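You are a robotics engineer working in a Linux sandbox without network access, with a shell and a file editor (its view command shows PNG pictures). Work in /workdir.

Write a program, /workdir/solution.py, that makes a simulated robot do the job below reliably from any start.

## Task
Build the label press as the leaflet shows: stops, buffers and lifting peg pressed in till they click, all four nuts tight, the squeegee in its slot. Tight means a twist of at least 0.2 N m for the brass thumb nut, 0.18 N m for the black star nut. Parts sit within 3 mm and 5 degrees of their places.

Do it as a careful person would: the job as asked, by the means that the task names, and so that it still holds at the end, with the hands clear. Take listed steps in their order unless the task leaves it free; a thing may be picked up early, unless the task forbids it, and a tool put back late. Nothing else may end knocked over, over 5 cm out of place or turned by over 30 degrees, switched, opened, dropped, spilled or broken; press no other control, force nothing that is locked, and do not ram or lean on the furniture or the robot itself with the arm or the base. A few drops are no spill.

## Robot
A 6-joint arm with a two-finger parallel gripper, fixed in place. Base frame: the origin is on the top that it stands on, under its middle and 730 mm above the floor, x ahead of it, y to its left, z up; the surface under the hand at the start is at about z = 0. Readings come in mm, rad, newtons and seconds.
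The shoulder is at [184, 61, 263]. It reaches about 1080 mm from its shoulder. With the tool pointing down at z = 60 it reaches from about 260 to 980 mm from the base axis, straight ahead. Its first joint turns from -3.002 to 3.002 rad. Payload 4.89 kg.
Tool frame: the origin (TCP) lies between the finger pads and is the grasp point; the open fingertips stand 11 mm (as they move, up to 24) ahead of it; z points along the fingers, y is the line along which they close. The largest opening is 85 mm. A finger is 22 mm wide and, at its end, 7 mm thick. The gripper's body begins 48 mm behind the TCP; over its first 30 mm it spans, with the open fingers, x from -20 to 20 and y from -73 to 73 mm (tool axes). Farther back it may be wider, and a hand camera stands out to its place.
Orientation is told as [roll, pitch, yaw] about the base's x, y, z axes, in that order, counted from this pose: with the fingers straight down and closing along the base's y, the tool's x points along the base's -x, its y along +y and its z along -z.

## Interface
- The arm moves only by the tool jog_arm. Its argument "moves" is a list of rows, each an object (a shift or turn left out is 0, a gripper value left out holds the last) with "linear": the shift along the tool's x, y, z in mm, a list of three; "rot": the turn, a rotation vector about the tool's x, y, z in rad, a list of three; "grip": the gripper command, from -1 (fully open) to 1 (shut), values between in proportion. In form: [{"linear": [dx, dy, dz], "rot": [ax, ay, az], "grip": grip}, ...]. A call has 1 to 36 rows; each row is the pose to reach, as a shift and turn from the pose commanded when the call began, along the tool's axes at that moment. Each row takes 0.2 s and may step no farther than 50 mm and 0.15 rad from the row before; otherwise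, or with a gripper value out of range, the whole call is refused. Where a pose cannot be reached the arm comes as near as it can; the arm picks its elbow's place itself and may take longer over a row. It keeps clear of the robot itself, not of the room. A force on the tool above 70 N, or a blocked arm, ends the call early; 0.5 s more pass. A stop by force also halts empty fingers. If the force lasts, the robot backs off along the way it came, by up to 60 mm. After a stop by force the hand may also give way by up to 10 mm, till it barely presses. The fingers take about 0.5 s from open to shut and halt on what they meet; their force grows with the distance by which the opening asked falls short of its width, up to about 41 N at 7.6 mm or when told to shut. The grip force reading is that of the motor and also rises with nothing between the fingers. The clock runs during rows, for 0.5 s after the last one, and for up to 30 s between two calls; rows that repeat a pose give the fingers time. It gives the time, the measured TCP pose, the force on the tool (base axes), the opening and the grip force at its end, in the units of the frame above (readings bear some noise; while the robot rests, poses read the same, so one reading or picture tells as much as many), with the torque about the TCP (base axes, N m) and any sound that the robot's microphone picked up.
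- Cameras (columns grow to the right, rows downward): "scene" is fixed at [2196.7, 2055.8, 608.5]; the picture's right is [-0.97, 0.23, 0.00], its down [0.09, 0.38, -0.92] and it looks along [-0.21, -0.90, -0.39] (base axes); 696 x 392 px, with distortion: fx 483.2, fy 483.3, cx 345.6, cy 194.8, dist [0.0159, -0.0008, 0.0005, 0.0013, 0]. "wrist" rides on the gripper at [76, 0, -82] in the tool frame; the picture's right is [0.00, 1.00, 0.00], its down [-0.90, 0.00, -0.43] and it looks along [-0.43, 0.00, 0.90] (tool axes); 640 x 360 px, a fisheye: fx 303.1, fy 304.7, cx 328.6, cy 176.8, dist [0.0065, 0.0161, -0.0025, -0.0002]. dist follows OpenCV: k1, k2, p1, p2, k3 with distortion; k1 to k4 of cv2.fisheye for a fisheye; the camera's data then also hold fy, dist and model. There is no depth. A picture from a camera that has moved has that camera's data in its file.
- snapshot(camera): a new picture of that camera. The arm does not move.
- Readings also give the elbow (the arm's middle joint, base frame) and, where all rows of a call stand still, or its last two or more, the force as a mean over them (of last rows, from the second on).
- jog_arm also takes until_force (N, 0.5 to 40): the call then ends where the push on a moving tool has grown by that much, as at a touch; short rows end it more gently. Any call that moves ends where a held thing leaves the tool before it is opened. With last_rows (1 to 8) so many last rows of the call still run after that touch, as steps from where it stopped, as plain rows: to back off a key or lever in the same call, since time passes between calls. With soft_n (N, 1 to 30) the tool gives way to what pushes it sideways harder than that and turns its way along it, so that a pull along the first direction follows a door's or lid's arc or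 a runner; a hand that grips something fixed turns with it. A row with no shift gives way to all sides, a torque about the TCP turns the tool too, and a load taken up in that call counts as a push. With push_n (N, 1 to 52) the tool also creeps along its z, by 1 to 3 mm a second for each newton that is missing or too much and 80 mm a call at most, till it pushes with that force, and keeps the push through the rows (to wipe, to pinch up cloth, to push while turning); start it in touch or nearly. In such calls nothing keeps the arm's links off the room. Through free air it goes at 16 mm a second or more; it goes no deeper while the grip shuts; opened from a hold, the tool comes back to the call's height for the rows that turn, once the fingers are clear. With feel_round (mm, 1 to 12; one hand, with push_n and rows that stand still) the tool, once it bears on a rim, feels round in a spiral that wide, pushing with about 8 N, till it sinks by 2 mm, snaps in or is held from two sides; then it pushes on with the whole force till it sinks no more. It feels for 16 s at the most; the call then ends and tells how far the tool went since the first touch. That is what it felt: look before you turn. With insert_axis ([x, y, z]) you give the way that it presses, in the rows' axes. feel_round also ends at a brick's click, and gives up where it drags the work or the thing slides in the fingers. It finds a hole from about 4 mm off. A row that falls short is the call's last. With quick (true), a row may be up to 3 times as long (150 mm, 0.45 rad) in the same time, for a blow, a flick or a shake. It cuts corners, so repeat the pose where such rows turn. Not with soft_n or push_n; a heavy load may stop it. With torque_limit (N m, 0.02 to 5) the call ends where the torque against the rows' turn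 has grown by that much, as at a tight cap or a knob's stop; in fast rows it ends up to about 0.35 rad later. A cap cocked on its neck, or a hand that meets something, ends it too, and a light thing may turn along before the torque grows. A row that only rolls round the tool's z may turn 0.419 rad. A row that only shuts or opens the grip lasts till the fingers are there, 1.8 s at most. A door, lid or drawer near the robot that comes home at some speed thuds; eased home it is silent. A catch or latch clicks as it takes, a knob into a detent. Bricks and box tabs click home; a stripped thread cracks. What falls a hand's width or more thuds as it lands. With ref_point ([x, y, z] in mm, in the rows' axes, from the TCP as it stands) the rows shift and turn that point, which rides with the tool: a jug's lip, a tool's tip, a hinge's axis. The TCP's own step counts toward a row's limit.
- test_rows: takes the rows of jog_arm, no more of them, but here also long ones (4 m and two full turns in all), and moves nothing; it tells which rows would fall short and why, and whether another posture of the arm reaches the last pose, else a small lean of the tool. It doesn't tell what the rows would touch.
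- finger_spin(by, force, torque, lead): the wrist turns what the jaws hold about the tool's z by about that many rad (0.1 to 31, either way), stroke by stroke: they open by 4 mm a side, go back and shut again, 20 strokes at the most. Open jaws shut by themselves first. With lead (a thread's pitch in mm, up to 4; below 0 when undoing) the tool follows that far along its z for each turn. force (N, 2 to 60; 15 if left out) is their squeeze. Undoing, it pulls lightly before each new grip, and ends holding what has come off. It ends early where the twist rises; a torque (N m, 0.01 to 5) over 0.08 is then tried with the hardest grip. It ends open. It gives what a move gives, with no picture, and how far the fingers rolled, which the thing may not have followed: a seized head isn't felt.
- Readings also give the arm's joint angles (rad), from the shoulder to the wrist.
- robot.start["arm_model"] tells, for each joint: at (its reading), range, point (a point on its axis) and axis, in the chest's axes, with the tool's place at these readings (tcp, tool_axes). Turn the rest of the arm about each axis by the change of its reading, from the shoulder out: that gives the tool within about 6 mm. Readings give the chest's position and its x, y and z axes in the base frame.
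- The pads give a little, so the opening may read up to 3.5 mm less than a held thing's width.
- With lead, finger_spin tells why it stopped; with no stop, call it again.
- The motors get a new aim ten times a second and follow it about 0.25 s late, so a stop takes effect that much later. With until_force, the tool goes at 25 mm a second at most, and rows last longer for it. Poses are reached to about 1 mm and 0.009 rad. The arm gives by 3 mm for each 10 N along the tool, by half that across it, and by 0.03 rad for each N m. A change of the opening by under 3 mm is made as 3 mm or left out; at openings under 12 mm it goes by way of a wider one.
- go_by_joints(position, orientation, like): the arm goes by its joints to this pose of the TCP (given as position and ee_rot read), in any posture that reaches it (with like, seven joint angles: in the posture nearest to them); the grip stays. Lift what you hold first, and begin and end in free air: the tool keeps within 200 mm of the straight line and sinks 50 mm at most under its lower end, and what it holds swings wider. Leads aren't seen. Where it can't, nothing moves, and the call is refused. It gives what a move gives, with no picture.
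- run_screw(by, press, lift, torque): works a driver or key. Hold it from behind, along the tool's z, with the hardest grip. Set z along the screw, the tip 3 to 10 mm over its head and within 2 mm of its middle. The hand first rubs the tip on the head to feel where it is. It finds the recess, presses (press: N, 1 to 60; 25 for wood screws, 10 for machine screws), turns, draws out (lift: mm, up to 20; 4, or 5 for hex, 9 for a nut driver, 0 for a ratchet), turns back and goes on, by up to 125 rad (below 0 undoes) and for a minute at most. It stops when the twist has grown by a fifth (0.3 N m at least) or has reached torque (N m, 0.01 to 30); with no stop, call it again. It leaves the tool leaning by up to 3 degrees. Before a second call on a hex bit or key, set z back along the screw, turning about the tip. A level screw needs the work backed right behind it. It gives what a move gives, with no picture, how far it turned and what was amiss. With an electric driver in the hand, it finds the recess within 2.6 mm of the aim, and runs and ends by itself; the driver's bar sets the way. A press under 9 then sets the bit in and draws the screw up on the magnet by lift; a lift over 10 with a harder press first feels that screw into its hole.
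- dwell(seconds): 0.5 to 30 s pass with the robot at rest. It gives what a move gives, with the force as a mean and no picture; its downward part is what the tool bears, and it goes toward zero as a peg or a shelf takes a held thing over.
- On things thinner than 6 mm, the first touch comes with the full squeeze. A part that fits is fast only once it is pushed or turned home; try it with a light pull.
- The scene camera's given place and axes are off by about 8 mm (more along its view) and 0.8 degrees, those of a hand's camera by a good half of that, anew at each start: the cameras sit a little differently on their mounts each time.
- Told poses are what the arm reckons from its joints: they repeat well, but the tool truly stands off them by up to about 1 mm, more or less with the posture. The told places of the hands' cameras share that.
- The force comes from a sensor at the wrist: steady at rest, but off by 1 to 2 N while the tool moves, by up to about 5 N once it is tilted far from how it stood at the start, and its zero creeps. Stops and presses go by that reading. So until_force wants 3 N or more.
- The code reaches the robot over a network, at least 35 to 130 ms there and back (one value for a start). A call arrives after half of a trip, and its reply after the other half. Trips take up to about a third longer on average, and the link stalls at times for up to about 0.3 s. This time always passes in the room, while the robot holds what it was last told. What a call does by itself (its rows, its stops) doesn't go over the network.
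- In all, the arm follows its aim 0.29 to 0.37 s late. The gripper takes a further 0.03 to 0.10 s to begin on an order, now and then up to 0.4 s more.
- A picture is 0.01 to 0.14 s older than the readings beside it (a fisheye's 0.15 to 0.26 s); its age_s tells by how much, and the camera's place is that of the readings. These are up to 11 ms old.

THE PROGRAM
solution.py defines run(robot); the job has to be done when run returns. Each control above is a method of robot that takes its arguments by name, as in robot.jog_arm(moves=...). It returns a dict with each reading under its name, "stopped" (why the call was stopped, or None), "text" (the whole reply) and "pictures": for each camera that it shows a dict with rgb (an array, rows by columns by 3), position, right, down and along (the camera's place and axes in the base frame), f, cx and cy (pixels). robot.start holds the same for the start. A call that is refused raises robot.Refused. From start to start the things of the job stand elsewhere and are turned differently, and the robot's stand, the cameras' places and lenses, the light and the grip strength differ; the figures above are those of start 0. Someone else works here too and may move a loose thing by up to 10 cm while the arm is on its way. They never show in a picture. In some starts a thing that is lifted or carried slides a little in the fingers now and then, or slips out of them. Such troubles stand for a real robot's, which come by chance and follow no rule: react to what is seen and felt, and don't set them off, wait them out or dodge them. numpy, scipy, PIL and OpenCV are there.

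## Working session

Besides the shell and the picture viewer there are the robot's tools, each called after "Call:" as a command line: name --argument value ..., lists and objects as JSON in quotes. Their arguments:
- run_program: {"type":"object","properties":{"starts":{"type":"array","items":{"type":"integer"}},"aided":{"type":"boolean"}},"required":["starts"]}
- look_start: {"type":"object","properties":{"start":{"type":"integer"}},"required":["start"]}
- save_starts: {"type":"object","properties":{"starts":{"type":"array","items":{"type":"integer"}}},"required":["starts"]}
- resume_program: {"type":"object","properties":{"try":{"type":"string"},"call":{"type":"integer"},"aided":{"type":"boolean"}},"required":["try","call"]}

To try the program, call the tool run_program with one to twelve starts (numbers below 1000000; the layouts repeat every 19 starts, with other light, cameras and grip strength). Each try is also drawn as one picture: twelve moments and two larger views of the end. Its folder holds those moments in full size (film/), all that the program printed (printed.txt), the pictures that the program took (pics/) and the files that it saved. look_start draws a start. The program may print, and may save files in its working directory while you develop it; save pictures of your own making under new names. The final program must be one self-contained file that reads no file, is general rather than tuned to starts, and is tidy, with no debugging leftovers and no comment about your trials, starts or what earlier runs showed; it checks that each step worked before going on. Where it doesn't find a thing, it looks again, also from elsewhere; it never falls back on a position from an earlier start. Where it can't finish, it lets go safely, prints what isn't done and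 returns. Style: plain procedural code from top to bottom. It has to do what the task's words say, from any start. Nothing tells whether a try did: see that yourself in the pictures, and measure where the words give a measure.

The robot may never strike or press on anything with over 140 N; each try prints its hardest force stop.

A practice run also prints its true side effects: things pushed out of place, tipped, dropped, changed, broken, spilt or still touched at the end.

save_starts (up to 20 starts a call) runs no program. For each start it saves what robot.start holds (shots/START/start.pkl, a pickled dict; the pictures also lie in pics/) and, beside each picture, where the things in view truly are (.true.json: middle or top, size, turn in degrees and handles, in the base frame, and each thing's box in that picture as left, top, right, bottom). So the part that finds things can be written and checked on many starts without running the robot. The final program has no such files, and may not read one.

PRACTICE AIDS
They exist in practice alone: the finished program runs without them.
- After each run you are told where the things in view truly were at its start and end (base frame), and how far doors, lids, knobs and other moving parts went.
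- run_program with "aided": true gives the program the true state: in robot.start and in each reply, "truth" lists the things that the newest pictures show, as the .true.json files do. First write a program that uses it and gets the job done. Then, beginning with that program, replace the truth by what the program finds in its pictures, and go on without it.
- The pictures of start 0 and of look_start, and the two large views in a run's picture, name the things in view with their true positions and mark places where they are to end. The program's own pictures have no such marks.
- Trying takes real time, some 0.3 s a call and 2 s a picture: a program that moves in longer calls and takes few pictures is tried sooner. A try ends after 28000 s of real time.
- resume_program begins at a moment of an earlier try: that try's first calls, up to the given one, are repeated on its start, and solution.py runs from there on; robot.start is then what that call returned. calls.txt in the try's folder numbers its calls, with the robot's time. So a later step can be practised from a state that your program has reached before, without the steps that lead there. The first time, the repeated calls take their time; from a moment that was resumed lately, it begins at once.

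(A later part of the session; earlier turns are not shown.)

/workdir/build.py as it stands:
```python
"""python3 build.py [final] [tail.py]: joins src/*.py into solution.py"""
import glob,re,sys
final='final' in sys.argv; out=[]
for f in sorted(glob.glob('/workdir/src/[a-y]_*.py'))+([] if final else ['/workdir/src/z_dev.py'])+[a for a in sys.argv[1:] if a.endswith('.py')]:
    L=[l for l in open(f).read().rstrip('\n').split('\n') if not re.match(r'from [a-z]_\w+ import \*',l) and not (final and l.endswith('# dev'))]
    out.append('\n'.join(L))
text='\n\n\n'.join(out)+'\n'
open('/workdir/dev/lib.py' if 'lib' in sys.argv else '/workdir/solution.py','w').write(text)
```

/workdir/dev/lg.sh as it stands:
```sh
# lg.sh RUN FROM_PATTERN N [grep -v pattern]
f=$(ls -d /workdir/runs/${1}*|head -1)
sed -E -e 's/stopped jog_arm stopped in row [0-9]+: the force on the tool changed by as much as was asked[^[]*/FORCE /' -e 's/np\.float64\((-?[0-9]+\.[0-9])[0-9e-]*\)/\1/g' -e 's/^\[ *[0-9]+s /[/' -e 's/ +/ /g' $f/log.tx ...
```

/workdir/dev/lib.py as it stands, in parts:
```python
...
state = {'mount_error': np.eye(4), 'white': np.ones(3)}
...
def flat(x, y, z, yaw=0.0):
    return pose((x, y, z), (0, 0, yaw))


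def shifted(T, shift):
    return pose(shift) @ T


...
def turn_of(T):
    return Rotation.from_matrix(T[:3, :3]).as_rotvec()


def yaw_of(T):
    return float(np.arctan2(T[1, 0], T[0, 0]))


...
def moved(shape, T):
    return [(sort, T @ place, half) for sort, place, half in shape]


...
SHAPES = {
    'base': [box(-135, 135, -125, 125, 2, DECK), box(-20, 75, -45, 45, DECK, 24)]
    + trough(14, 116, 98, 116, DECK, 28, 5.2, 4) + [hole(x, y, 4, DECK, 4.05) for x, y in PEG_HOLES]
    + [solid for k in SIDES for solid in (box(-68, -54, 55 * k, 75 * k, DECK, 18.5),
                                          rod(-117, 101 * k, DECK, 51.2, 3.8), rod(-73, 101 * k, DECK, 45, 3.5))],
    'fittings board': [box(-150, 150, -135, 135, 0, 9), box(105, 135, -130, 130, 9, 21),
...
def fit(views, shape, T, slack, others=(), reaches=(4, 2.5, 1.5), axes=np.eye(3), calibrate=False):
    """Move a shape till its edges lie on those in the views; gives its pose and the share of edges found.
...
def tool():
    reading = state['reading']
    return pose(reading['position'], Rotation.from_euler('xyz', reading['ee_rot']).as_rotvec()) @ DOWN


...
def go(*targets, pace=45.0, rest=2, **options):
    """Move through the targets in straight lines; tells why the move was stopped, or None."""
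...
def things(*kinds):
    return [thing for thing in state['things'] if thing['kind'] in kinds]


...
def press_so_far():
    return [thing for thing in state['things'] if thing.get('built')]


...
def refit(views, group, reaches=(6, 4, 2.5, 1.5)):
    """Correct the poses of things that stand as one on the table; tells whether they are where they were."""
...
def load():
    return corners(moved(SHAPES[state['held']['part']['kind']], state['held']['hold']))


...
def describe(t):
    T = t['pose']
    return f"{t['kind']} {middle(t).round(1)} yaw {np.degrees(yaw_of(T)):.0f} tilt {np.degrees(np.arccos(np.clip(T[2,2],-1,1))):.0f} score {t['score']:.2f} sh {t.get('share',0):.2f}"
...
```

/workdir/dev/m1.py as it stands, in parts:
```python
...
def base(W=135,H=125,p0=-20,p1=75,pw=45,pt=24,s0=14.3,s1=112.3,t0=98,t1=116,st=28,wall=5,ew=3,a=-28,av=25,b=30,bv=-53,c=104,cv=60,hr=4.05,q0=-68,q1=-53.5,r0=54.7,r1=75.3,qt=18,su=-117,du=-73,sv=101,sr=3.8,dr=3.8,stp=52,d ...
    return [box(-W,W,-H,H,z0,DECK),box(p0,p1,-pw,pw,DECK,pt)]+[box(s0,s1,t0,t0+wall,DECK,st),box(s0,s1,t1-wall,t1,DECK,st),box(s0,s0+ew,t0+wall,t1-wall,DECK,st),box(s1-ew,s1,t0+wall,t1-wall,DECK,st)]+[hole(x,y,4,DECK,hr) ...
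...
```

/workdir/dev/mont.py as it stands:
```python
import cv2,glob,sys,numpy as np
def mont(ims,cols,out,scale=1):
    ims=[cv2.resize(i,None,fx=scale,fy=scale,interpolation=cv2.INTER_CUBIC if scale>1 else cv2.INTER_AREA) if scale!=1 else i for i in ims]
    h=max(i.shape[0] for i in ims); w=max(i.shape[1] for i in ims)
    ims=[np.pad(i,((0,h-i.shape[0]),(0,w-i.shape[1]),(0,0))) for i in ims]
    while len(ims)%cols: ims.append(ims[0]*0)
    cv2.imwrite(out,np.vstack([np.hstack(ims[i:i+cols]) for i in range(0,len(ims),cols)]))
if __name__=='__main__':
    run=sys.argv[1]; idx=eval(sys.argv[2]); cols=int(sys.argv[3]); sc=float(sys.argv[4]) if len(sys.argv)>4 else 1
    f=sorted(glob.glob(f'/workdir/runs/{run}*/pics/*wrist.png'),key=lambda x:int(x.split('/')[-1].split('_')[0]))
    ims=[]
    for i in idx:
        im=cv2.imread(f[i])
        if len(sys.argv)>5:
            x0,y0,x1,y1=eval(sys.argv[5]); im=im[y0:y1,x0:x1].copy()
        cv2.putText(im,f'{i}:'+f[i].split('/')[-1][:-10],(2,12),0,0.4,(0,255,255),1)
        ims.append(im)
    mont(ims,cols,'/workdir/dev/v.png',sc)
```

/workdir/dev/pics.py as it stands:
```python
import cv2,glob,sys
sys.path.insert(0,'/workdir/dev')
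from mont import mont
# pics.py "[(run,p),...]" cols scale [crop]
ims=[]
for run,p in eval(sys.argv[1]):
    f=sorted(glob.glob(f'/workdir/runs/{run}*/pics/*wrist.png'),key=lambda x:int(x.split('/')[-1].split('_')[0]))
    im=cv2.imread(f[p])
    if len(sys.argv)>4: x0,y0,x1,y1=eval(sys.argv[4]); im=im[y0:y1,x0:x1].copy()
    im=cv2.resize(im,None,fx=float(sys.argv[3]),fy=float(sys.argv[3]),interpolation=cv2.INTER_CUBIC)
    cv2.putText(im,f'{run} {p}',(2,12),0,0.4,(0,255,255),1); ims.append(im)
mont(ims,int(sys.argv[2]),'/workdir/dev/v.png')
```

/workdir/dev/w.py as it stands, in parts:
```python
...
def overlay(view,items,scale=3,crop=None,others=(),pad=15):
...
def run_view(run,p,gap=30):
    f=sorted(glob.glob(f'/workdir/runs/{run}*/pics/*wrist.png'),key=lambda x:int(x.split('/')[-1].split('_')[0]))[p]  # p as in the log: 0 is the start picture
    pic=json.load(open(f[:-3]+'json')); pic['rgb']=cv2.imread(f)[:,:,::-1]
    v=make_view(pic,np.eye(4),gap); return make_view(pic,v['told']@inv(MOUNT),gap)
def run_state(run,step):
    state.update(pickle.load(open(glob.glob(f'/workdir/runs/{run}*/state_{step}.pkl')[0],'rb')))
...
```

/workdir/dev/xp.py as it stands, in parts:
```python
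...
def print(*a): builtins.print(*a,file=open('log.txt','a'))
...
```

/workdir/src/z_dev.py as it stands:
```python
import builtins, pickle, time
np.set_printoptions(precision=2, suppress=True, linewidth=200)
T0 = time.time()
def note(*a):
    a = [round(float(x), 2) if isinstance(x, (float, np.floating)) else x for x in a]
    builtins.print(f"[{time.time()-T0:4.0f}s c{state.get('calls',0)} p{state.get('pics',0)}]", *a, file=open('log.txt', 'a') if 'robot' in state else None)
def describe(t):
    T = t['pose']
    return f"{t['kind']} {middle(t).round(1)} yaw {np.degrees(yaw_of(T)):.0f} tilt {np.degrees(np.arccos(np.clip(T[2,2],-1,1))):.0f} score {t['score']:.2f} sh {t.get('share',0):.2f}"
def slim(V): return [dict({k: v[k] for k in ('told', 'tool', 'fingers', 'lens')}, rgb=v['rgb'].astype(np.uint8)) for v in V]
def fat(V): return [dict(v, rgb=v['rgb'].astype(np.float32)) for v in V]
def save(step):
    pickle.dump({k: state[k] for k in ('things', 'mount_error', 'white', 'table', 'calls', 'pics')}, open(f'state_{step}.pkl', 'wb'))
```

```bash
cd /workdir; ls runs | tail -8; bash dev/lg.sh 027_start49 "STEP 19" 90 "XXXX"
```

```text
026_start24
026_start31
026_start33
026_start36
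027_start38
027_start43
027_start49
027_start55
[c637 p128] STEP 19 ('squeegee', 'base', (65, 107, 14.0))
[c637 p128] plan squeegee [ 335.2 -556.4 46.3] yaw 12 tilt 0 score 0.47 sh 0.66 ('goal', 0.4, 14.4, -0.0)
[c640 p129] measure squeegee [-0.39 -0.23 -0.05] [-15.34 6.19 1.05] 0.48 0.61 0.61
[c642 p129] pick short -0.23 [-0.8, 0.3, 0.5]
[c643 p129] gap 16.1 14.4 [-0.8, 0.5, 1.4]
[c647 p130] refit base [-0.1 0.29 -0.15] [ 2.16 0.31 -1.77] 0.76
[c647 p130] measure squeegee [-0.68 -0.39 -0. ] [ 6. -2.58 -14.29] 0.41 0.53 0.6
[c649 p130] FORCE [509.4, -230.8, 92.7] [-0.3, 0.3, 0.9]
[c649 p130] fit_in 0 (0, 0) left 14.3 depth -0.0 [-0.3, 0.3, 0.9] [-0.06, -0.05, 0.03]
[c651 p131] refit base [ 0.2 -0.37 0.01] [-0.82 0.11 0.49] 0.79
[c651 p131] measure squeegee [0.9 0.09 0.01] [2.92 6.51 6.06] 0.51 0.61 0.71
[c653 p131] FORCE [508.3, -230.3, 93.0] [-0.1, -0.4, 0.8]
[c653 p131] fit_in 1 (0, 0) left 14.69 depth -0.0 [-0.1, -0.4, 0.8] [0.06, -0.02, 0.03]
[c656 p131] FORCE [509.3, -229.9, 92.8] [-0.2, -0.2, 0.0]
[c656 p131] fit_in 2 [1. 0.] left 14.49 depth -0.0 [-0.2, -0.2, 0.0] [-0.01, -0.06, 0.02]
[c659 p131] FORCE [508.3, -229.2, 92.5] [-0.2, 0.2, 1.3]
[c659 p131] fit_in 3 [0.5 0.87] left 14.19 depth -0.0 [-0.2, 0.2, 1.3] [-0.05, 0.0, 0.03]
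[c662 p131] FORCE [507.3, -229.5, 92.6] [-0.5, -0.1, 1.1]
[c662 p131] fit_in 4 [-0.5 0.87] left 14.29 depth -0.0 [-0.5, -0.1, 1.1] [-0.01, -0.06, 0.01]
[c665 p131] FORCE [507.4, -230.4, 92.6] [-0.3, 0.2, 1.1]
[c665 p131] fit_in 5 [-1. 0.] left 14.29 depth -0.0 [-0.3, 0.2, 1.1] [-0.05, -0.02, 0.02]
[c668 p131] FORCE [507.1, -231.3, 92.5] [-0.7, 0.2, 0.8]
[c668 p131] fit_in 6 [-0.5 -0.87] left 14.19 depth -0.0 [-0.7, 0.2, 0.8] [-0.05, -0.12, 0.02]
[c671 p131] FORCE [509.1, -230.3, 92.6] [-0.1, -0.4, 0.2]
[c671 p131] fit_in 7 [ 0.5 -0.87] left 14.29 depth -0.0 [-0.1, -0.4, 0.2] [-0.02, -0.09, 0.01]
[c674 p131] FORCE [510.0, -230.3, 92.5] [-0.6, 0.0, 1.3]
[c674 p131] fit_in 8 [2. 0.] left 14.19 depth -0.0 [-0.6, 0.0, 1.3] [-0.06, -0.08, 0.01]
[c677 p131] FORCE [509.5, -228.9, 92.6] [-1.1, -0.3, 1.5]
[c677 p131] fit_in 9 [1.62 1.18] left 14.29 depth -0.0 [-1.1, -0.3, 1.5] [0.07, -0.13, 0.04]
[c680 p131] FORCE [508.4, -228.1, 92.4] [-0.1, -0.3, 0.5]
[c680 p131] fit_in 10 [0.62 1.9 ] left 14.09 depth -0.0 [-0.1, -0.3, 0.5] [-0.02, -0.06, 0.0]
[c683 p131] FORCE [507.3, -228.1, 92.5] [-0.2, 0.4, 0.5]
[c683 p131] fit_in 11 [-0.62 1.9 ] left 14.19 depth -0.0 [-0.2, 0.4, 0.5] [-0.07, -0.06, 0.02]
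[c686 p131] FORCE [506.4, -229.2, 92.5] [0.0, 0.0, 0.8]
[c686 p131] fit_in 12 [-1.62 1.18] left 14.19 depth -0.0 [0.0, 0.0, 0.8] [-0.05, 0.0, 0.03]
[c689 p131] FORCE [506.7, -230.2, 92.4] [0.1, -0.1, 0.8]
[c689 p131] fit_in 13 [-2. 0.] left 14.09 depth -0.0 [0.1, -0.1, 0.8] [-0.05, -0.05, 0.0]
[c692 p131] FORCE [506.6, -231.3, 92.5] [0.1, 0.2, 1.0]
[c692 p131] fit_in 14 [-1.62 -1.18] left 14.19 depth -0.0 [0.1, 0.2, 1.0] [-0.06, 0.01, 0.0]
[c695 p131] FORCE [507.0, -232.6, 92.2] [0.5, 0.3, 0.5]
[c695 p131] fit_in 15 [-0.62 -1.9 ] left 13.89 depth -0.0 [0.5, 0.3, 0.5] [-0.03, 0.04, 0.01]
[c698 p131] FORCE [508.6, -231.4, 92.4] [-0.4, 1.0, 1.5]
[c698 p131] fit_in 16 [ 0.62 -1.9 ] left 14.09 depth -0.0 [-0.4, 1.0, 1.5] [-0.13, -0.12, 0.03]
[c701 p131] FORCE [509.9, -231.7, 92.3] [0.0, 0.5, 1.8]
[c701 p131] fit_in 17 [ 1.62 -1.18] left 13.99 depth -0.0 [0.0, 0.5, 1.8] [-0.09, -0.02, 0.02]
[c702 p131] MISHAP the squeegee does not go in
[c712 p133] refit base [-0.44 -0.05 0.2 ] [-1.48 -0.79 0.7 ] 0.72
[c716 p135] measure squeegee [-0.27 1.28 -1.21] [ 15.55 -17.22 17.05] 0.53 0.62 0.72
[c716 p135] plan squeegee [ 334.7 -556.2 45.1] yaw -167 tilt 0 score 0.47 sh 0.66 ('goal', 0.4, 14.4, -0.0)
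[c719 p136] measure squeegee [ 0.14 -0.19 -0.01] [-21.05 1.12 0.35] 0.44 0.62 0.5
[c721 p136] pick short -0.12 [-0.2, 0.2, 1.0]
[c722 p136] gap 16.1 14.4 [-0.5, 0.1, 0.9]
[c726 p137] refit base [ 0.24 0.31 -0.21] [1.7 0.51 0.34] 0.74
[c726 p137] measure squeegee [-0.24 0.42 -0.01] [-3.41 -3.57 4.42] 0.5 0.62 0.64
[c728 p137] FORCE [508.7, -232.1, 91.6] [-0.3, 0.1, 0.2]
[c728 p137] fit_in 0 (0, 0) left 13.15 depth -0.0 [-0.3, 0.1, 0.2] [-0.02, -0.09, 0.03]
[c730 p138] refit base [0.2 0.01 0.01] [-0.28 0.77 -1.25] 0.67
[c730 p138] measure squeegee [-0.5 -0.06 -0. ] [-3.94 -2.92 7.99] 0.44 0.56 0.62
[c732 p138] FORCE [509.9, -232.2, 91.3] [-0.5, 0.3, 2.1]
[c732 p138] fit_in 1 (0, 0) left 12.92 depth -0.0 [-0.5, 0.3, 2.1] [-0.04, -0.06, 0.02]
[c735 p138] FORCE [511.0, -232.1, 91.5] [-0.1, 0.2, 1.4]
[c735 p138] fit_in 2 [1. 0.] left 13.12 depth -0.0 [-0.1, 0.2, 1.4] [-0.02, -0.07, 0.03]
[c738 p138] FORCE [509.8, -231.3, 91.7] [-0.3, 0.2, 1.4]
[c738 p138] fit_in 3 [0.5 0.87] left 13.32 depth -0.0 [-0.3, 0.2, 1.4] [-0.07, -0.08, 0.01]
[c741 p138] FORCE [508.9, -231.4, 91.4] [-0.5, 0.0, 0.8]
[c741 p138] fit_in 4 [-0.5 0.87] left 13.02 depth -0.0 [-0.5, 0.0, 0.8] [0.02, -0.06, 0.03]
[c744 p138] FORCE [509.0, -232.0, 91.1] [-0.4, 0.5, 0.5]
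[c744 p138] fit_in 5 [-1. 0.] left 12.72 depth -0.0 [-0.4, 0.5, 0.5] [0.04, -0.09, 0.06]
[c747 p138] FORCE [509.2, -233.4, 91.4] [-0.7, 0.1, 1.4]
[c747 p138] fit_in 6 [-0.5 -0.87] left 13.02 depth -0.0 [-0.7, 0.1, 1.4] [-0.06, -0.13, 0.03]
[c750 p138] FORCE [510.4, -232.9, 91.5] [-0.3, 0.2, 0.9]
[c750 p138] fit_in 7 [ 0.5 -0.87] left 13.12 depth -0.0 [-0.3, 0.2, 0.9] [-0.05, -0.09, 0.03]
[c753 p138] FORCE [511.4, -232.1, 91.2] [-0.5, 0.2, 1.4]
[c753 p138] fit_in 8 [2. 0.] left 12.82 depth -0.0 [-0.5, 0.2, 1.4] [-0.06, -0.09, 0.06]
[c756 p138] FORCE [510.9, -231.2, 91.4] [-0.8, 0.3, 1.1]
[c756 p138] fit_in 9 [1.62 1.18] left 13.02 depth -0.0 [-0.8, 0.3, 1.1] [-0.01, -0.11, 0.02]
[c759 p138] FORCE [509.7, -230.1, 91.2] [-1.0, 0.2, 0.8]
[c759 p138] fit_in 10 [0.62 1.9 ] left 12.82 depth -0.0 [-1.0, 0.2, 0.8] [-0.05, -0.16, 0.03]
[c762 p138] FORCE [508.7, -230.2, 91.6] [-0.8, 0.3, 1.5]
[c762 p138] fit_in 11 [-0.62 1.9 ] left 13.22 depth -0.0 [-0.8, 0.3, 1.5] [-0.04, -0.15, 0.02]
[c765 p138] FORCE [507.9, -231.5, 91.2] [-0.2, -0.4, 1.2]
[c765 p138] fit_in 12 [-1.62 1.18] left 12.82 depth -0.0 [-0.2, -0.4, 1.2] [0.02, -0.07, 0.02]
[c768 p138] FORCE [507.5, -231.8, 90.9] [-0.2, 0.6, 1.2]
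[c768 p138] fit_in 13 [-2. 0.] left 12.52 depth -0.0 [-0.2, 0.6, 1.2] [-0.07, -0.06, 0.04]
[c771 p138] FORCE [507.8, -234.2, 91.2] [-0.3, 0.6, 2.5]
[c771 p138] fit_in 14 [-1.62 -1.18] left 12.82 depth -0.0 [-0.3, 0.6, 2.5] [-0.05, -0.01, 0.02]
[c774 p138] FORCE [508.9, -233.8, 91.0] [-0.8, -0.2, 1.5]
[c774 p138] fit_in 15 [-0.62 -1.9 ] left 12.62 depth -0.0 [-0.8, -0.2, 1.5] [0.01, -0.09, 0.02]
[c777 p138] FORCE [509.8, -233.6, 91.5] [-0.5, 0.5, 1.0]
[c777 p138] fit_in 16 [ 0.62 -1.9 ] left 13.12 depth -0.0 [-0.5, 0.5, 1.0] [-0.04, -0.13, 0.06]
```

```bash
cd /workdir; ls shots | head -30; python3 - <<'E'
import json,glob
f=sorted(glob.glob('shots/*/pics/*wrist*.true.json')+glob.glob('shots/*/*.true.json'))[0]
d=json.load(open(f)); print(f)
for t in (d if isinstance(d,list) else d.get('things',d)): print(json.dumps(t)[:400])
E
```

```text
0
1
10
11
12
13
14
15
16
17
18
2
3
4
5
6
7
8
9
shots/0/pics/000_wrist.true.json
{"name": "press base", "centre": [442.0, -339.0, 26.0], "size": [250.0, 270.0, 52.0], "yaw": 90.0, "tilt": 0, "foot_top_z": [0.0, 52.0], "box": [305, 2, 542, 231]}
{"name": "blue shim", "centre": [417.0, -129.0, 20.0], "size": [26.0, 66.0, 5.0], "yaw": 90.0, "tilt": 0, "foot_top_z": [17.0, 22.0], "box": [550, 93, 583, 147]}
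{"name": "white bearing block", "centre": [320.0, -79.0, 16.0], "size": [26.0, 66.0, 15.0], "yaw": 77.0, "tilt": 0, "foot_top_z": [9.0, 24.0], "box": [574, 18, 626, 87]}
{"name": "keeper plate", "centre": [417.0, -9.0, 21.0], "size": [26.0, 66.0, 8.0], "yaw": 90.0, "tilt": 0, "foot_top_z": [17.0, 25.0], "box": [603, 102, 633, 151]}
{"name": "blue shim", "centre": [417.0, -69.0, 20.0], "size": [26.0, 66.0, 5.0], "yaw": 90.0, "tilt": 0, "foot_top_z": [17.0, 22.0], "box": [578, 97, 610, 149]}
{"name": "white bearing block", "centre": [330.0, 16.0, 16.0], "size": [26.0, 66.0, 15.0], "yaw": -180.0, "tilt": 0, "foot_top_z": [9.0, 24.0], "box": [617, 56, 655, 88]}
{"name": "keeper plate", "centre": [417.0, 51.0, 21.0], "size": [26.0, 66.0, 8.0], "yaw": 90.0, "tilt": 0, "foot_top_z": [17.0, 25.0], "box": [625, 106, 652, 152]}
{"name": "hinge bar", "centre": [522.0, -628.0, 31.0], "size": [222.0, 55.0, 44.0], "yaw": 93.0, "tilt": 0, "foot_top_z": [9.0, 53.0], "box": [116, 167, 266, 223]}
{"name": "label screen", "centre": [316.0, -693.0, 18.0], "size": [170.0, 190.0, 18.0], "yaw": 129.0, "tilt": 0, "foot_top_z": [9.0, 27.0], "box": [29, -100, 237, 147]}
{"name": "orange clamp strip", "centre": [632.0, -597.0, 4.0], "size": [150.0, 20.0, 8.0], "yaw": 95.0, "tilt": 180, "foot_top_z": [0.0, 8.0], "box": [178, 242, 275, 263]}
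{"name": "small squeegee", "centre": [354.0, -532.0, 38.0], "size": [16.0, 90.0, 58.0], "yaw": 93.0, "tilt": 0, "foot_top_z": [9.0, 67.0], "box": [207, 2, 258, 104]}
{"name": "red lay stop", "centre": [334.0, 71.0, 16.0], "size": [14.0, 14.0, 20.0], "yaw": 12.0, "tilt": 91, "foot_top_z": [8.0, 24.0], "box": [648, 74, 659, 89]}
{"name": "red lay stop", "centre": [457.0, -167.0, 16.0], "size": [14.0, 14.0, 20.0], "yaw": 20.0, "tilt": 91, "foot_top_z": [8.0, 24.0], "box": [531, 140, 547, 153]}
{"name": "red lay stop", "centre": [531.0, -59.0, 16.0], "size": [14.0, 14.0, 20.0], "yaw": -65.0, "tilt": 91, "foot_top_z": [8.0, 24.0], "box": [571, 188, 580, 202]}
{"name": "black buffer", "centre": [562.0, -17.0, 23.0], "size": [18.0, 18.0, 22.0], "yaw": 90.0, "tilt": 0, "foot_top_z": [12.0, 34.0], "box": [584, 207, 597, 221]}
{"name": "black buffer", "centre": [537.0, -123.0, 18.0], "size": [18.0, 18.0, 22.0], "yaw": 165.0, "tilt": 91, "foot_top_z": [7.0, 28.0], "box": [540, 192, 553, 208]}
```

```bash
cd /workdir; python3 dev/pics.py "[('027_start49',129),('027_start49',131),('027_start49',134),('027_start49',135)]" 2 1
```

```text
(no output)
```

View /workdir/dev/v.png

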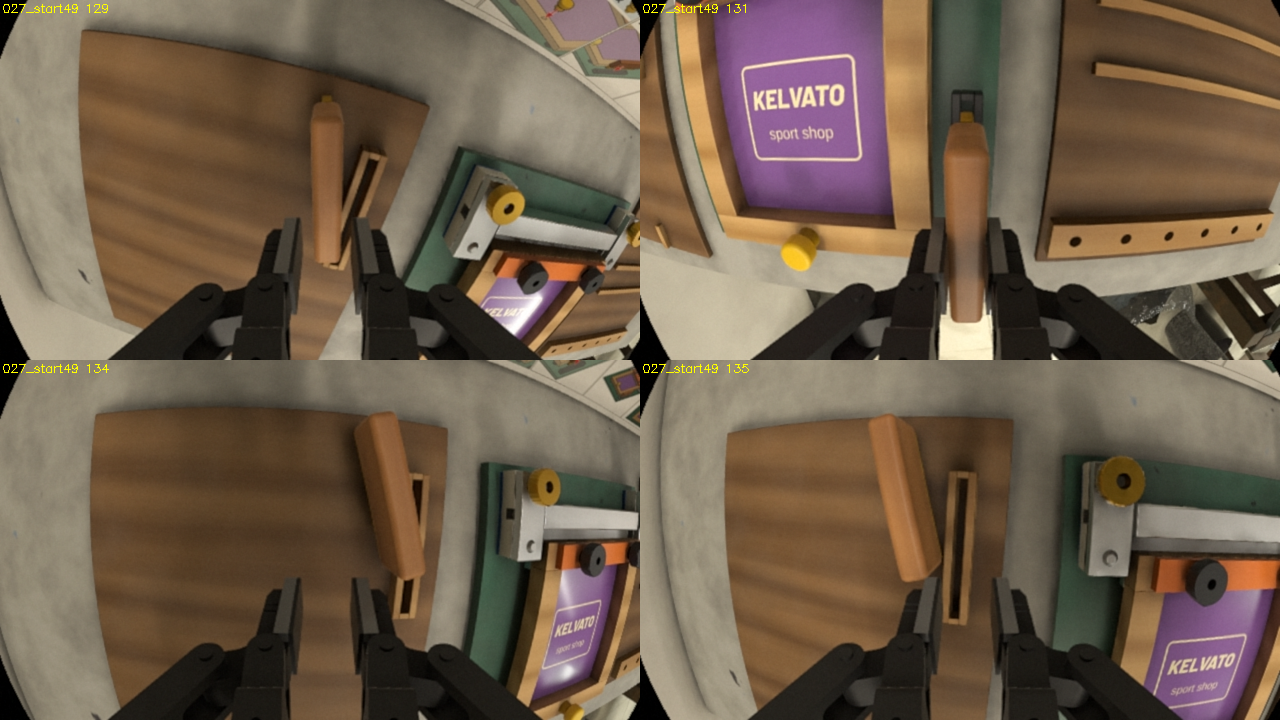

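```bash
cd /workdir/dev; cat > t_sq.py <<'E'
from w import *
run='027_start49'
run_state(run,19)
sq=things('squeegee')[0]; base=things('base')[0]
print(describe(sq)); 
ims=[]
v=run_view(run,129,21.4)
T,share=fit([v],SHAPES['squeegee'],sq['pose'],(3,3,0.3,0.02,0.02,0.08),(),(6,4,2.5,1.5))
print(share, inv(v['tool'])@T)
ims.append(overlay(v,[(SHAPES['squeegee'],T)],4)[80*4:290*4,280*4:400*4])
H=inv(v['tool'])@T
for p in (130,131):
    v=run_view(run,p,16)
    refit([v],press_so_far())
    hold=np.eye(4); 
    T0=flat(*(v['tool'][:2,3]),0,yaw_of(base['pose'])); T0[2,3]=v['tool'][2,3]-(92.5-28)
    T,share=fit([v],SHAPES['squeegee'],T0,(3,3,3,0.02,0.02,0.08),(),(6,4,2.5,1.5))
    print(share,(inv(base['pose'])@T)[:3,3],turn_of(inv(base['pose'])@T)*1000, (inv(base['pose'])@v['tool'])[:3,3])
    ims.append(overlay(v,[(SHAPES['squeegee'],T),(SHAPES['base'][2:6],base['pose'])],4,others=moved(SHAPES['squeegee'],T)[:0])[80*4:330*4,280*4:380*4])
mont(ims,3,'/workdir/dev/v.png')
E
python3 t_sq.py
```

```text
squeegee [ 335.2 -556.4   46.3] yaw 12 tilt 0 score 0.47 sh 0.66
0.6145916174553969 [[ -1.     0.    -0.01   0.24]
 [  0.     1.     0.02  -0.05]
 [  0.01   0.02  -1.   110.56]
 [  0.     0.     0.     1.  ]]
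[   0s c637 p128]    refit base [-0.1   0.29 -0.15] [ 2.08  0.31 -1.78] 0.66
0.8262859711816137 [ 63.35 107.25  48.31] [ 0.02  6.94 -4.07] [ 64.71 107.08 107.24]
[   0s c637 p128]    refit base [ 0.21 -0.39 -0.  ] [-0.82  0.12  0.44] 0.67
0.8594796146907053 [ 64.04 107.27  49.01] [-3.71  9.77 18.08] [ 65.45 107.3  108.16]
```

View /workdir/dev/v.png

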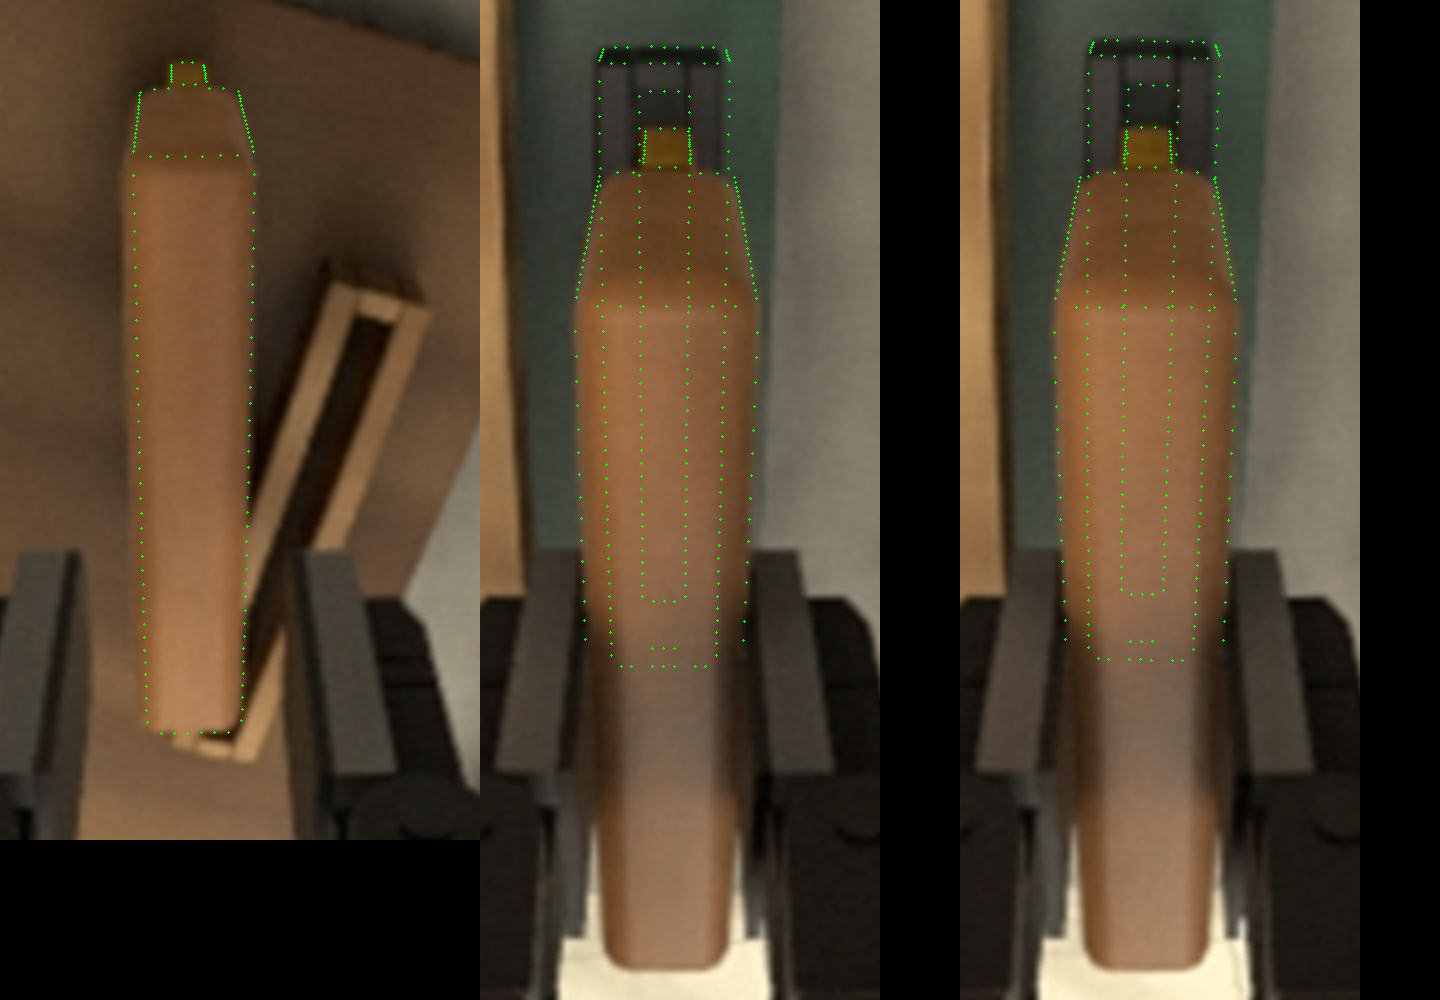

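```bash
cd /workdir; for r in 027_start43 027_start55 027_start49; do echo == $r; bash dev/lg.sh $r "STEP 19" 400 "XXXX" | grep -v "left 1[2-5]\.\|FORCE" | cut -c1-130 | head -34; done
```

```text
== 027_start43
[c520 p98] STEP 19 ('squeegee', 'base', (65, 107, 14.0))
[c520 p98] plan squeegee [ 358.6 -670.6 46.3] yaw -0 tilt 0 score 0.57 sh 0.70 ('goal', 0.4, 14.4, -0.0)
[c523 p99] measure squeegee [-3.13 0.07 -0.01] [-5.13 -3.31 23.84] 0.38 0.51 0.56
[c525 p99] pick short -0.28 [-0.7, -0.9, -0.6]
[c526 p99] gap 16.0 14.4 [-0.7, -2.0, 0.0]
[c530 p100] refit base [ 0.32 -0.53 -0.37] [-1.59 0.23 -3.01] 0.9
[c530 p100] measure squeegee [-0.77 -0.81 -0. ] [-0.4 -1.97 -1.85] 0.35 0.56 0.4
[c534 p101] refit base [-0.13 0.05 0.03] [ 0.94 0.11 -0.43] 0.85
[c534 p101] measure squeegee [-0.16 -0.13 -0. ] [-5.63 -0.53 0.3 ] 0.35 0.54 0.43
[c585 p101] MISHAP the squeegee does not go in
[c595 p103] refit base [-0.45 -0.25 0.29] [-0.8 -0.22 4.5 ] 0.82
[c599 p105] measure squeegee [ 1.2 -1.61 -4.71] [-26.73 8.14 -18.11] 0.22 0.39 0.33
[c599 p105] search squeegee [ 354.91 -671.02] 90.08 []
[c607 p109] search squeegee [ 354.91 -671.02] 195.08 ['squeegee [ 357.9 -670.3 46.3] yaw -0 tilt 0 score 0.54 sh 0.66']
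[c607 p109] plan squeegee [ 357.9 -670.3 46.3] yaw -0 tilt 0 score 0.54 sh 0.66 ('goal', 0.4, 14.4, -0.0)
[c610 p110] measure squeegee [-0.45 -1.98 0. ] [-49.52 -5.69 -1.8 ] 0.53 0.59 0.81
[c612 p110] pick short -0.21 [-0.2, 0.3, -1.0]
[c613 p110] gap 16.0 14.4 [-0.3, 0.1, -1.1]
[c617 p111] refit base [ 0.5 0.34 -0.35] [ 0.76 -0.01 -2.26] 0.84
[c617 p111] measure squeegee [-0.27 -0.42 0. ] [ 8.13 -1.74 -3.26] 0.57 0.71 0.66
[c621 p112] refit base [ 0.24 0.07 -0.06] [-0.39 0.45 -1.35] 0.87
[c621 p112] measure squeegee [0.05 0.12 0. ] [ 6.32 0.07 -0.52] 0.46 0.6 0.6
[c623 p112] fit_in 1 (0, 0) left 0.89 depth -0.0 [-0.2, -0.9, -0.4] [0.05, 0.0, -0.02]
[c626 p113] refit base [-0.24 -0.15 0.13] [0.1 0. 0.53] 0.88
[c626 p113] measure squeegee [ 0. -0.12 5.55] [ 0.97 -8.52 4.94] 0.55 0.62 0.77
[c626 p113] plan squeegee [ 508. -331.2 56.2] yaw 180 tilt 0 score 0.54 sh 0.66 ('goal', 0.4, 14.4, -0.0)
[c629 p114] measure squeegee [-0.6 -0.61 0.01] [-3.2 -0.13 -1.3 ] 0.52 0.62 0.71
[c631 p114] pick short -0.03 [0.0, -0.4, -0.3]
[c632 p114] gap 16.0 14.4 [-0.2, -0.6, -0.3]
[c636 p115] refit base [-0.06 -0.02 0.01] [-0.05 -0.51 1.22] 0.87
[c636 p115] measure squeegee [-0.01 -1.18 -0. ] [ 0.35 -2.02 -10.88] 0.42 0.5 0.69
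[c638 p115] fit_in 0 (0, 0) left 19.52 depth -0.0 [-0.7, -0.5, 0.5] [0.06, -0.09, 0.03]
[c640 p116] refit base [0.04 0.06 0.35] [-0.24 0.01 -2.33] 0.88
[c640 p116] measure squeegee [ 0.91 -0.17 0. ] [ -3.88 3.45 -11.5 ] 0.37 0.47 0.63
== 027_start55
[c518 p105] STEP 19 ('squeegee', 'base', (65, 107, 14.0))
[c518 p105] plan squeegee [ 373.3 -630.6 46.3] yaw 135 tilt 0 score 0.55 sh 0.70 ('goal', 0.3, 14.4, -0.0)
[c521 p106] measure squeegee [-0.08 -0.09 0.02] [-8.79 11.9 3.75] 0.57 0.67 0.74
[c523 p106] pick short -0.4 [0.4, 0.3, 0.9]
[c524 p106] gap 15.8 14.4 [0.6, 0.9, 1.6]
[c528 p107] refit base [ 0.2 -0.28 -0.48] [ 0.45 0.21 -0.41] 0.69
[c528 p107] measure squeegee [-0.75 0.15 -0. ] [-4.66 -2.36 3.49] 0.59 0.7 0.71
[c532 p108] refit base [-0.03 0.03 -0.14] [ 0.41 -0.21 1.12] 0.67
[c532 p108] measure squeegee [-0.07 0. -0. ] [-1.48 -1.76 2.92] 0.58 0.73 0.64
[c579 p108] fit_in 16 [ 0.62 -1.9 ] left 0.04 depth -0.0 [0.0, 0.8, 2.4] [-0.17, 0.05, -0.02]
[c582 p109] refit base [-0.2 -0.09 0.19] [-0.9 0.21 -3.12] 0.61
[c582 p109] measure squeegee [ 0.08 -0.15 -1.25] [ 7.75 7.59 11.77] 0.04 0.43 0.01
[c582 p109] MISHAP the squeegee is not where it was put
[c587 p111] refit base [-0.06 -0.13 0.37] [-0.98 0.01 1.11] 0.69
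[c591 p113] measure squeegee [ 1.84 -2.58 1.04] [-0.94 -2.5 -4.01] 0.62 0.71 0.77
[c591 p113] plan squeegee [ 459.3 -282.3 52.1] yaw 179 tilt 0 score 0.55 sh 0.70 ('goal', 0.4, 14.4, -0.0)
[c594 p114] measure squeegee [-1.12 0.68 -0.01] [ 3.51 -1.98 2.12] 0.57 0.67 0.73
[c596 p114] pick short -0.46 [0.6, 0.4, 0.8]
[c597 p114] gap 15.8 14.4 [0.9, 0.2, 1.1]
[c601 p115] refit base [ 0.3 0.19 -0.36] [ 1.17 -0.32 0.47] 0.69
[c601 p115] measure squeegee [-0.56 0.38 -0. ] [-3.33 -2.44 7.48] 0.45 0.56 0.67
[c605 p116] refit base [-0.24 -0.04 0.03] [ 0.08 -0.11 -0.06] 0.68
[c605 p116] measure squeegee [ 0.32 -0.16 -0. ] [-3.7 3.18 8.12] 0.46 0.59 0.62
[c655 p116] fit_in 17 [ 1.62 -1.18] left -0.85 depth -0.0 [0.5, -0.2, 0.4] [-0.07, 0.09, 0.01]
[c658 p117] refit base [-0.18 -0.15 -0.17] [-0.43 -0.18 0.75] 0.63
[c658 p117] measure squeegee [ 0.2 -0.39 1.33] [13.52 13.77 13.82] 0.4 0.52 0.58
[c659 p117] END 20
== 027_start49
[c637 p128] STEP 19 ('squeegee', 'base', (65, 107, 14.0))
[c637 p128] plan squeegee [ 335.2 -556.4 46.3] yaw 12 tilt 0 score 0.47 sh 0.66 ('goal', 0.4, 14.4, -0.0)
[c640 p129] measure squeegee [-0.39 -0.23 -0.05] [-15.34 6.19 1.05] 0.48 0.61 0.61
[c642 p129] pick short -0.23 [-0.8, 0.3, 0.5]
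[c643 p129] gap 16.1 14.4 [-0.8, 0.5, 1.4]
[c647 p130] refit base [-0.1 0.29 -0.15] [ 2.16 0.31 -1.77] 0.76
[c647 p130] measure squeegee [-0.68 -0.39 -0. ] [ 6. -2.58 -14.29] 0.41 0.53 0.6
[c651 p131] refit base [ 0.2 -0.37 0.01] [-0.82 0.11 0.49] 0.79
[c651 p131] measure squeegee [0.9 0.09 0.01] [2.92 6.51 6.06] 0.51 0.61 0.71
[c702 p131] MISHAP the squeegee does not go in
[c712 p133] refit base [-0.44 -0.05 0.2 ] [-1.48 -0.79 0.7 ] 0.72
[c716 p135] measure squeegee [-0.27 1.28 -1.21] [ 15.55 -17.22 17.05] 0.53 0.62 0.72
[c716 p135] plan squeegee [ 334.7 -556.2 45.1] yaw -167 tilt 0 score 0.47 sh 0.66 ('goal', 0.4, 14.4, -0.0)
[c719 p136] measure squeegee [ 0.14 -0.19 -0.01] [-21.05 1.12 0.35] 0.44 0.62 0.5
[c721 p136] pick short -0.12 [-0.2, 0.2, 1.0]
[c722 p136] gap 16.1 14.4 [-0.5, 0.1, 0.9]
[c726 p137] refit base [ 0.24 0.31 -0.21] [1.7 0.51 0.34] 0.74
[c726 p137] measure squeegee [-0.24 0.42 -0.01] [-3.41 -3.57 4.42] 0.5 0.62 0.64
[c730 p138] refit base [0.2 0.01 0.01] [-0.28 0.77 -1.25] 0.67
[c730 p138] measure squeegee [-0.5 -0.06 -0. ] [-3.94 -2.92 7.99] 0.44 0.56 0.62
[c781 p138] MISHAP the squeegee does not go in
[c791 p140] refit base [-0.39 -0.32 -0.05] [-1.26 -1.82 0.68] 0.71
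[c795 p142] measure squeegee [ 0.19 -0.32 0.82] [ 14.92 8.41 -12.6 ] 0.55 0.64 0.72
[c795 p142] plan squeegee [ 334.4 -556.4 46.1] yaw -167 tilt 1 score 0.47 sh 0.66 ('goal', 0.4, 14.4, -0.0)
[c798 p143] measure squeegee [ 0.2 -0.52 -0.02] [-15.36 0.34 -0.88] 0.52 0.65 0.63
[c800 p143] pick short 0.61 [-0.3, 0.2, 1.1]
[c801 p143] gap 16.1 14.4 [-0.6, 0.6, 1.5]
[c805 p144] refit base [0.17 0.24 0.11] [1.21 1.2 0.09] 0.78
[c805 p144] measure squeegee [-0.77 -0.01 -0.01] [-3.64 -2.62 11.89] 0.52 0.66 0.62
[c809 p145] refit base [ 0.37 -0.11 -0.06] [ 0.13 -0.14 -0.53] 0.71
[c809 p145] measure squeegee [-0.14 -0.19 0. ] [-0.94 0.13 4.27] 0.52 0.68 0.58
[c811 p145] fit_in 1 (0, 0) left 0.46 depth -0.0 [-0.6, 0.3, 0.7] [-0.02, -0.12, 0.06]
[c814 p146] refit base [-0.47 0.14 -0.02] [-0.42 0.38 -1.56] 0.72
[c814 p146] measure squeegee [ 0.17 -0.19 4.87] [ 4.13 -0.44 -8.66] 0.5 0.6 0.67
```

```bash
cd /workdir/dev; cat > t_sq2.py <<'E'
from w import *
run='027_start49'
run_state(run,0)
base=things('base')[0]; print(describe(base))
ims=[]
for p in (5,6,7,8,10,11):
    v=run_view(run,p,85)
    im=overlay(v,[(SHAPES['base'][2:6],base['pose'])],5,crop=True,pad=8)
    if im.shape[0]>im.shape[1]: im=np.rot90(im).copy()
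    ims.append(im)
mont(ims,2,'/workdir/dev/v.png')
E
python3 t_sq2.py nobuild
```

```text
base [ 442.2 -339.     8. ] yaw 0 tilt 0 score 0.53 sh 0.00
```

View /workdir/dev/v.png

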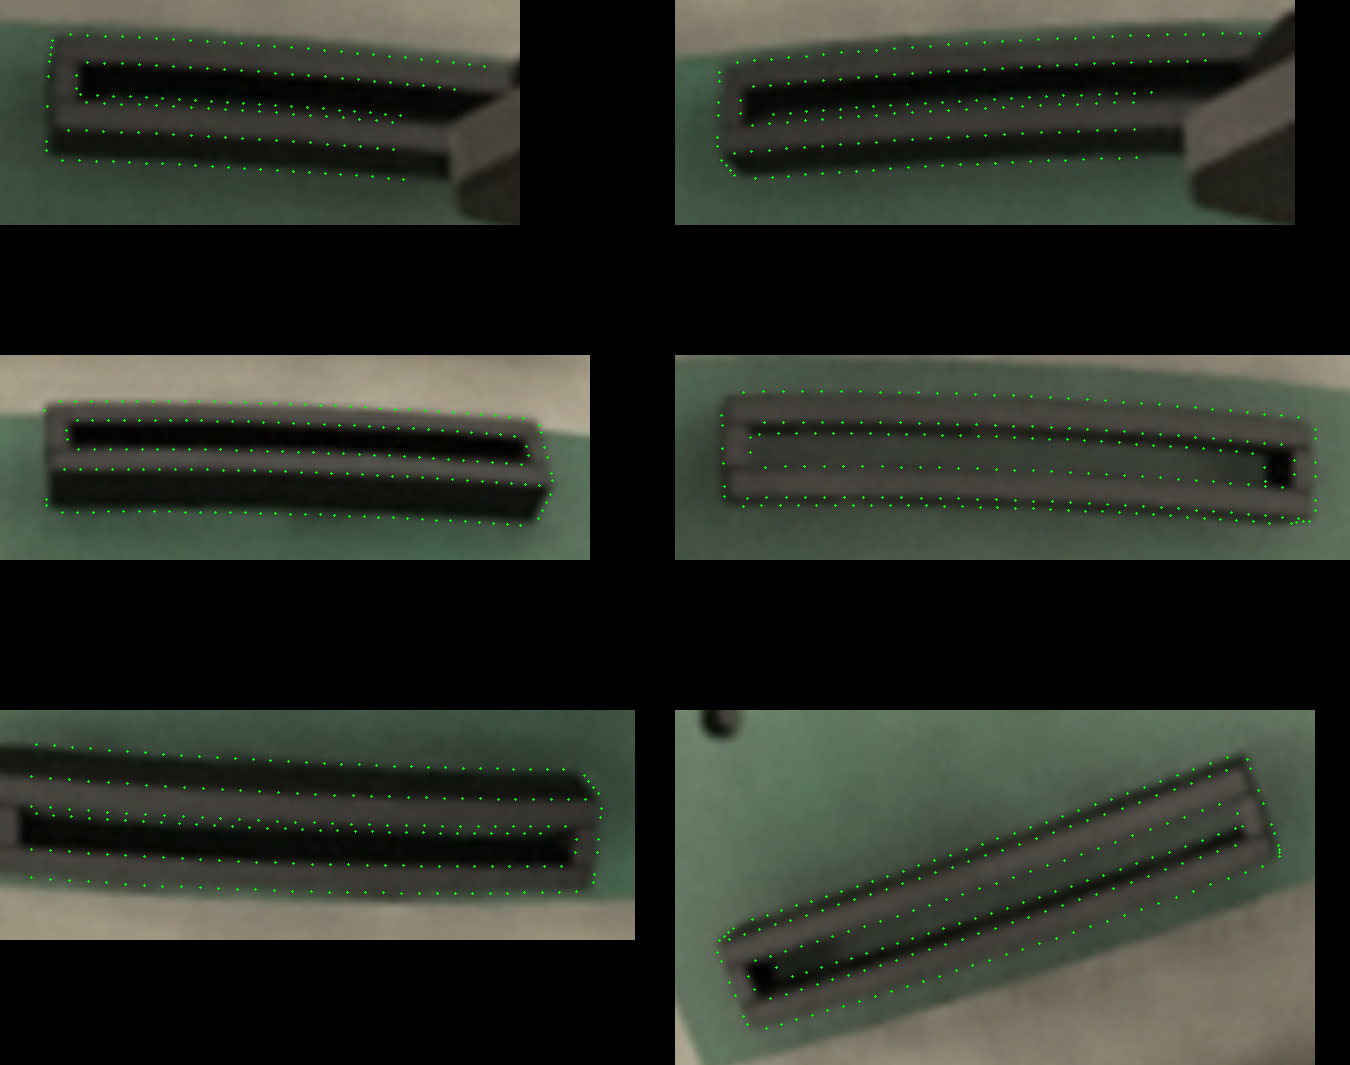

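```bash
cd /workdir; sed -n '808,815p' runs/027_start49/calls.txt | cut -c1-200; cat > dev/t_probe.py <<'E'

def run(robot):
    state.update(robot=robot, reading=robot.start, things=[])
    T0 = tool(); print(T0[:3, 3], robot.start['finger_gap'])
    T0 = shifted(T0, 3 * Z); go(T0)
    for d in (X, -X, Y, -Y):
        for s in (0.5, 1, 1.5, 2, 2.5, 3):
            go(shifted(T0, s * d), rest=3)
            r = state['reading']; print(d, s, tool()[:3, 3] - T0[:3, 3], r['contact_force'], r['moment'])
        go(T0)
    for a in (-1, 1):
        for s in (0.01, 0.02, 0.03, 0.04):
            go(T0 @ flat(0, 0, 0, a * s), rest=3)
            r = state['reading']; print(a * s, turn_of(inv(T0) @ tool()) * 1000, r['contact_force'], r['moment'])
        go(T0)
E
python3 build.py dev/t_probe.py
```

```text
808 1834.9 s jog_arm
809 1835.0 s snapshot
810 1836.9 s jog_arm
811 1839.3 s jog_arm
812 1840.6 s jog_arm
813 1842.2 s jog_arm
814 1842.3 s snapshot
815 1844.0 s jog_arm
```

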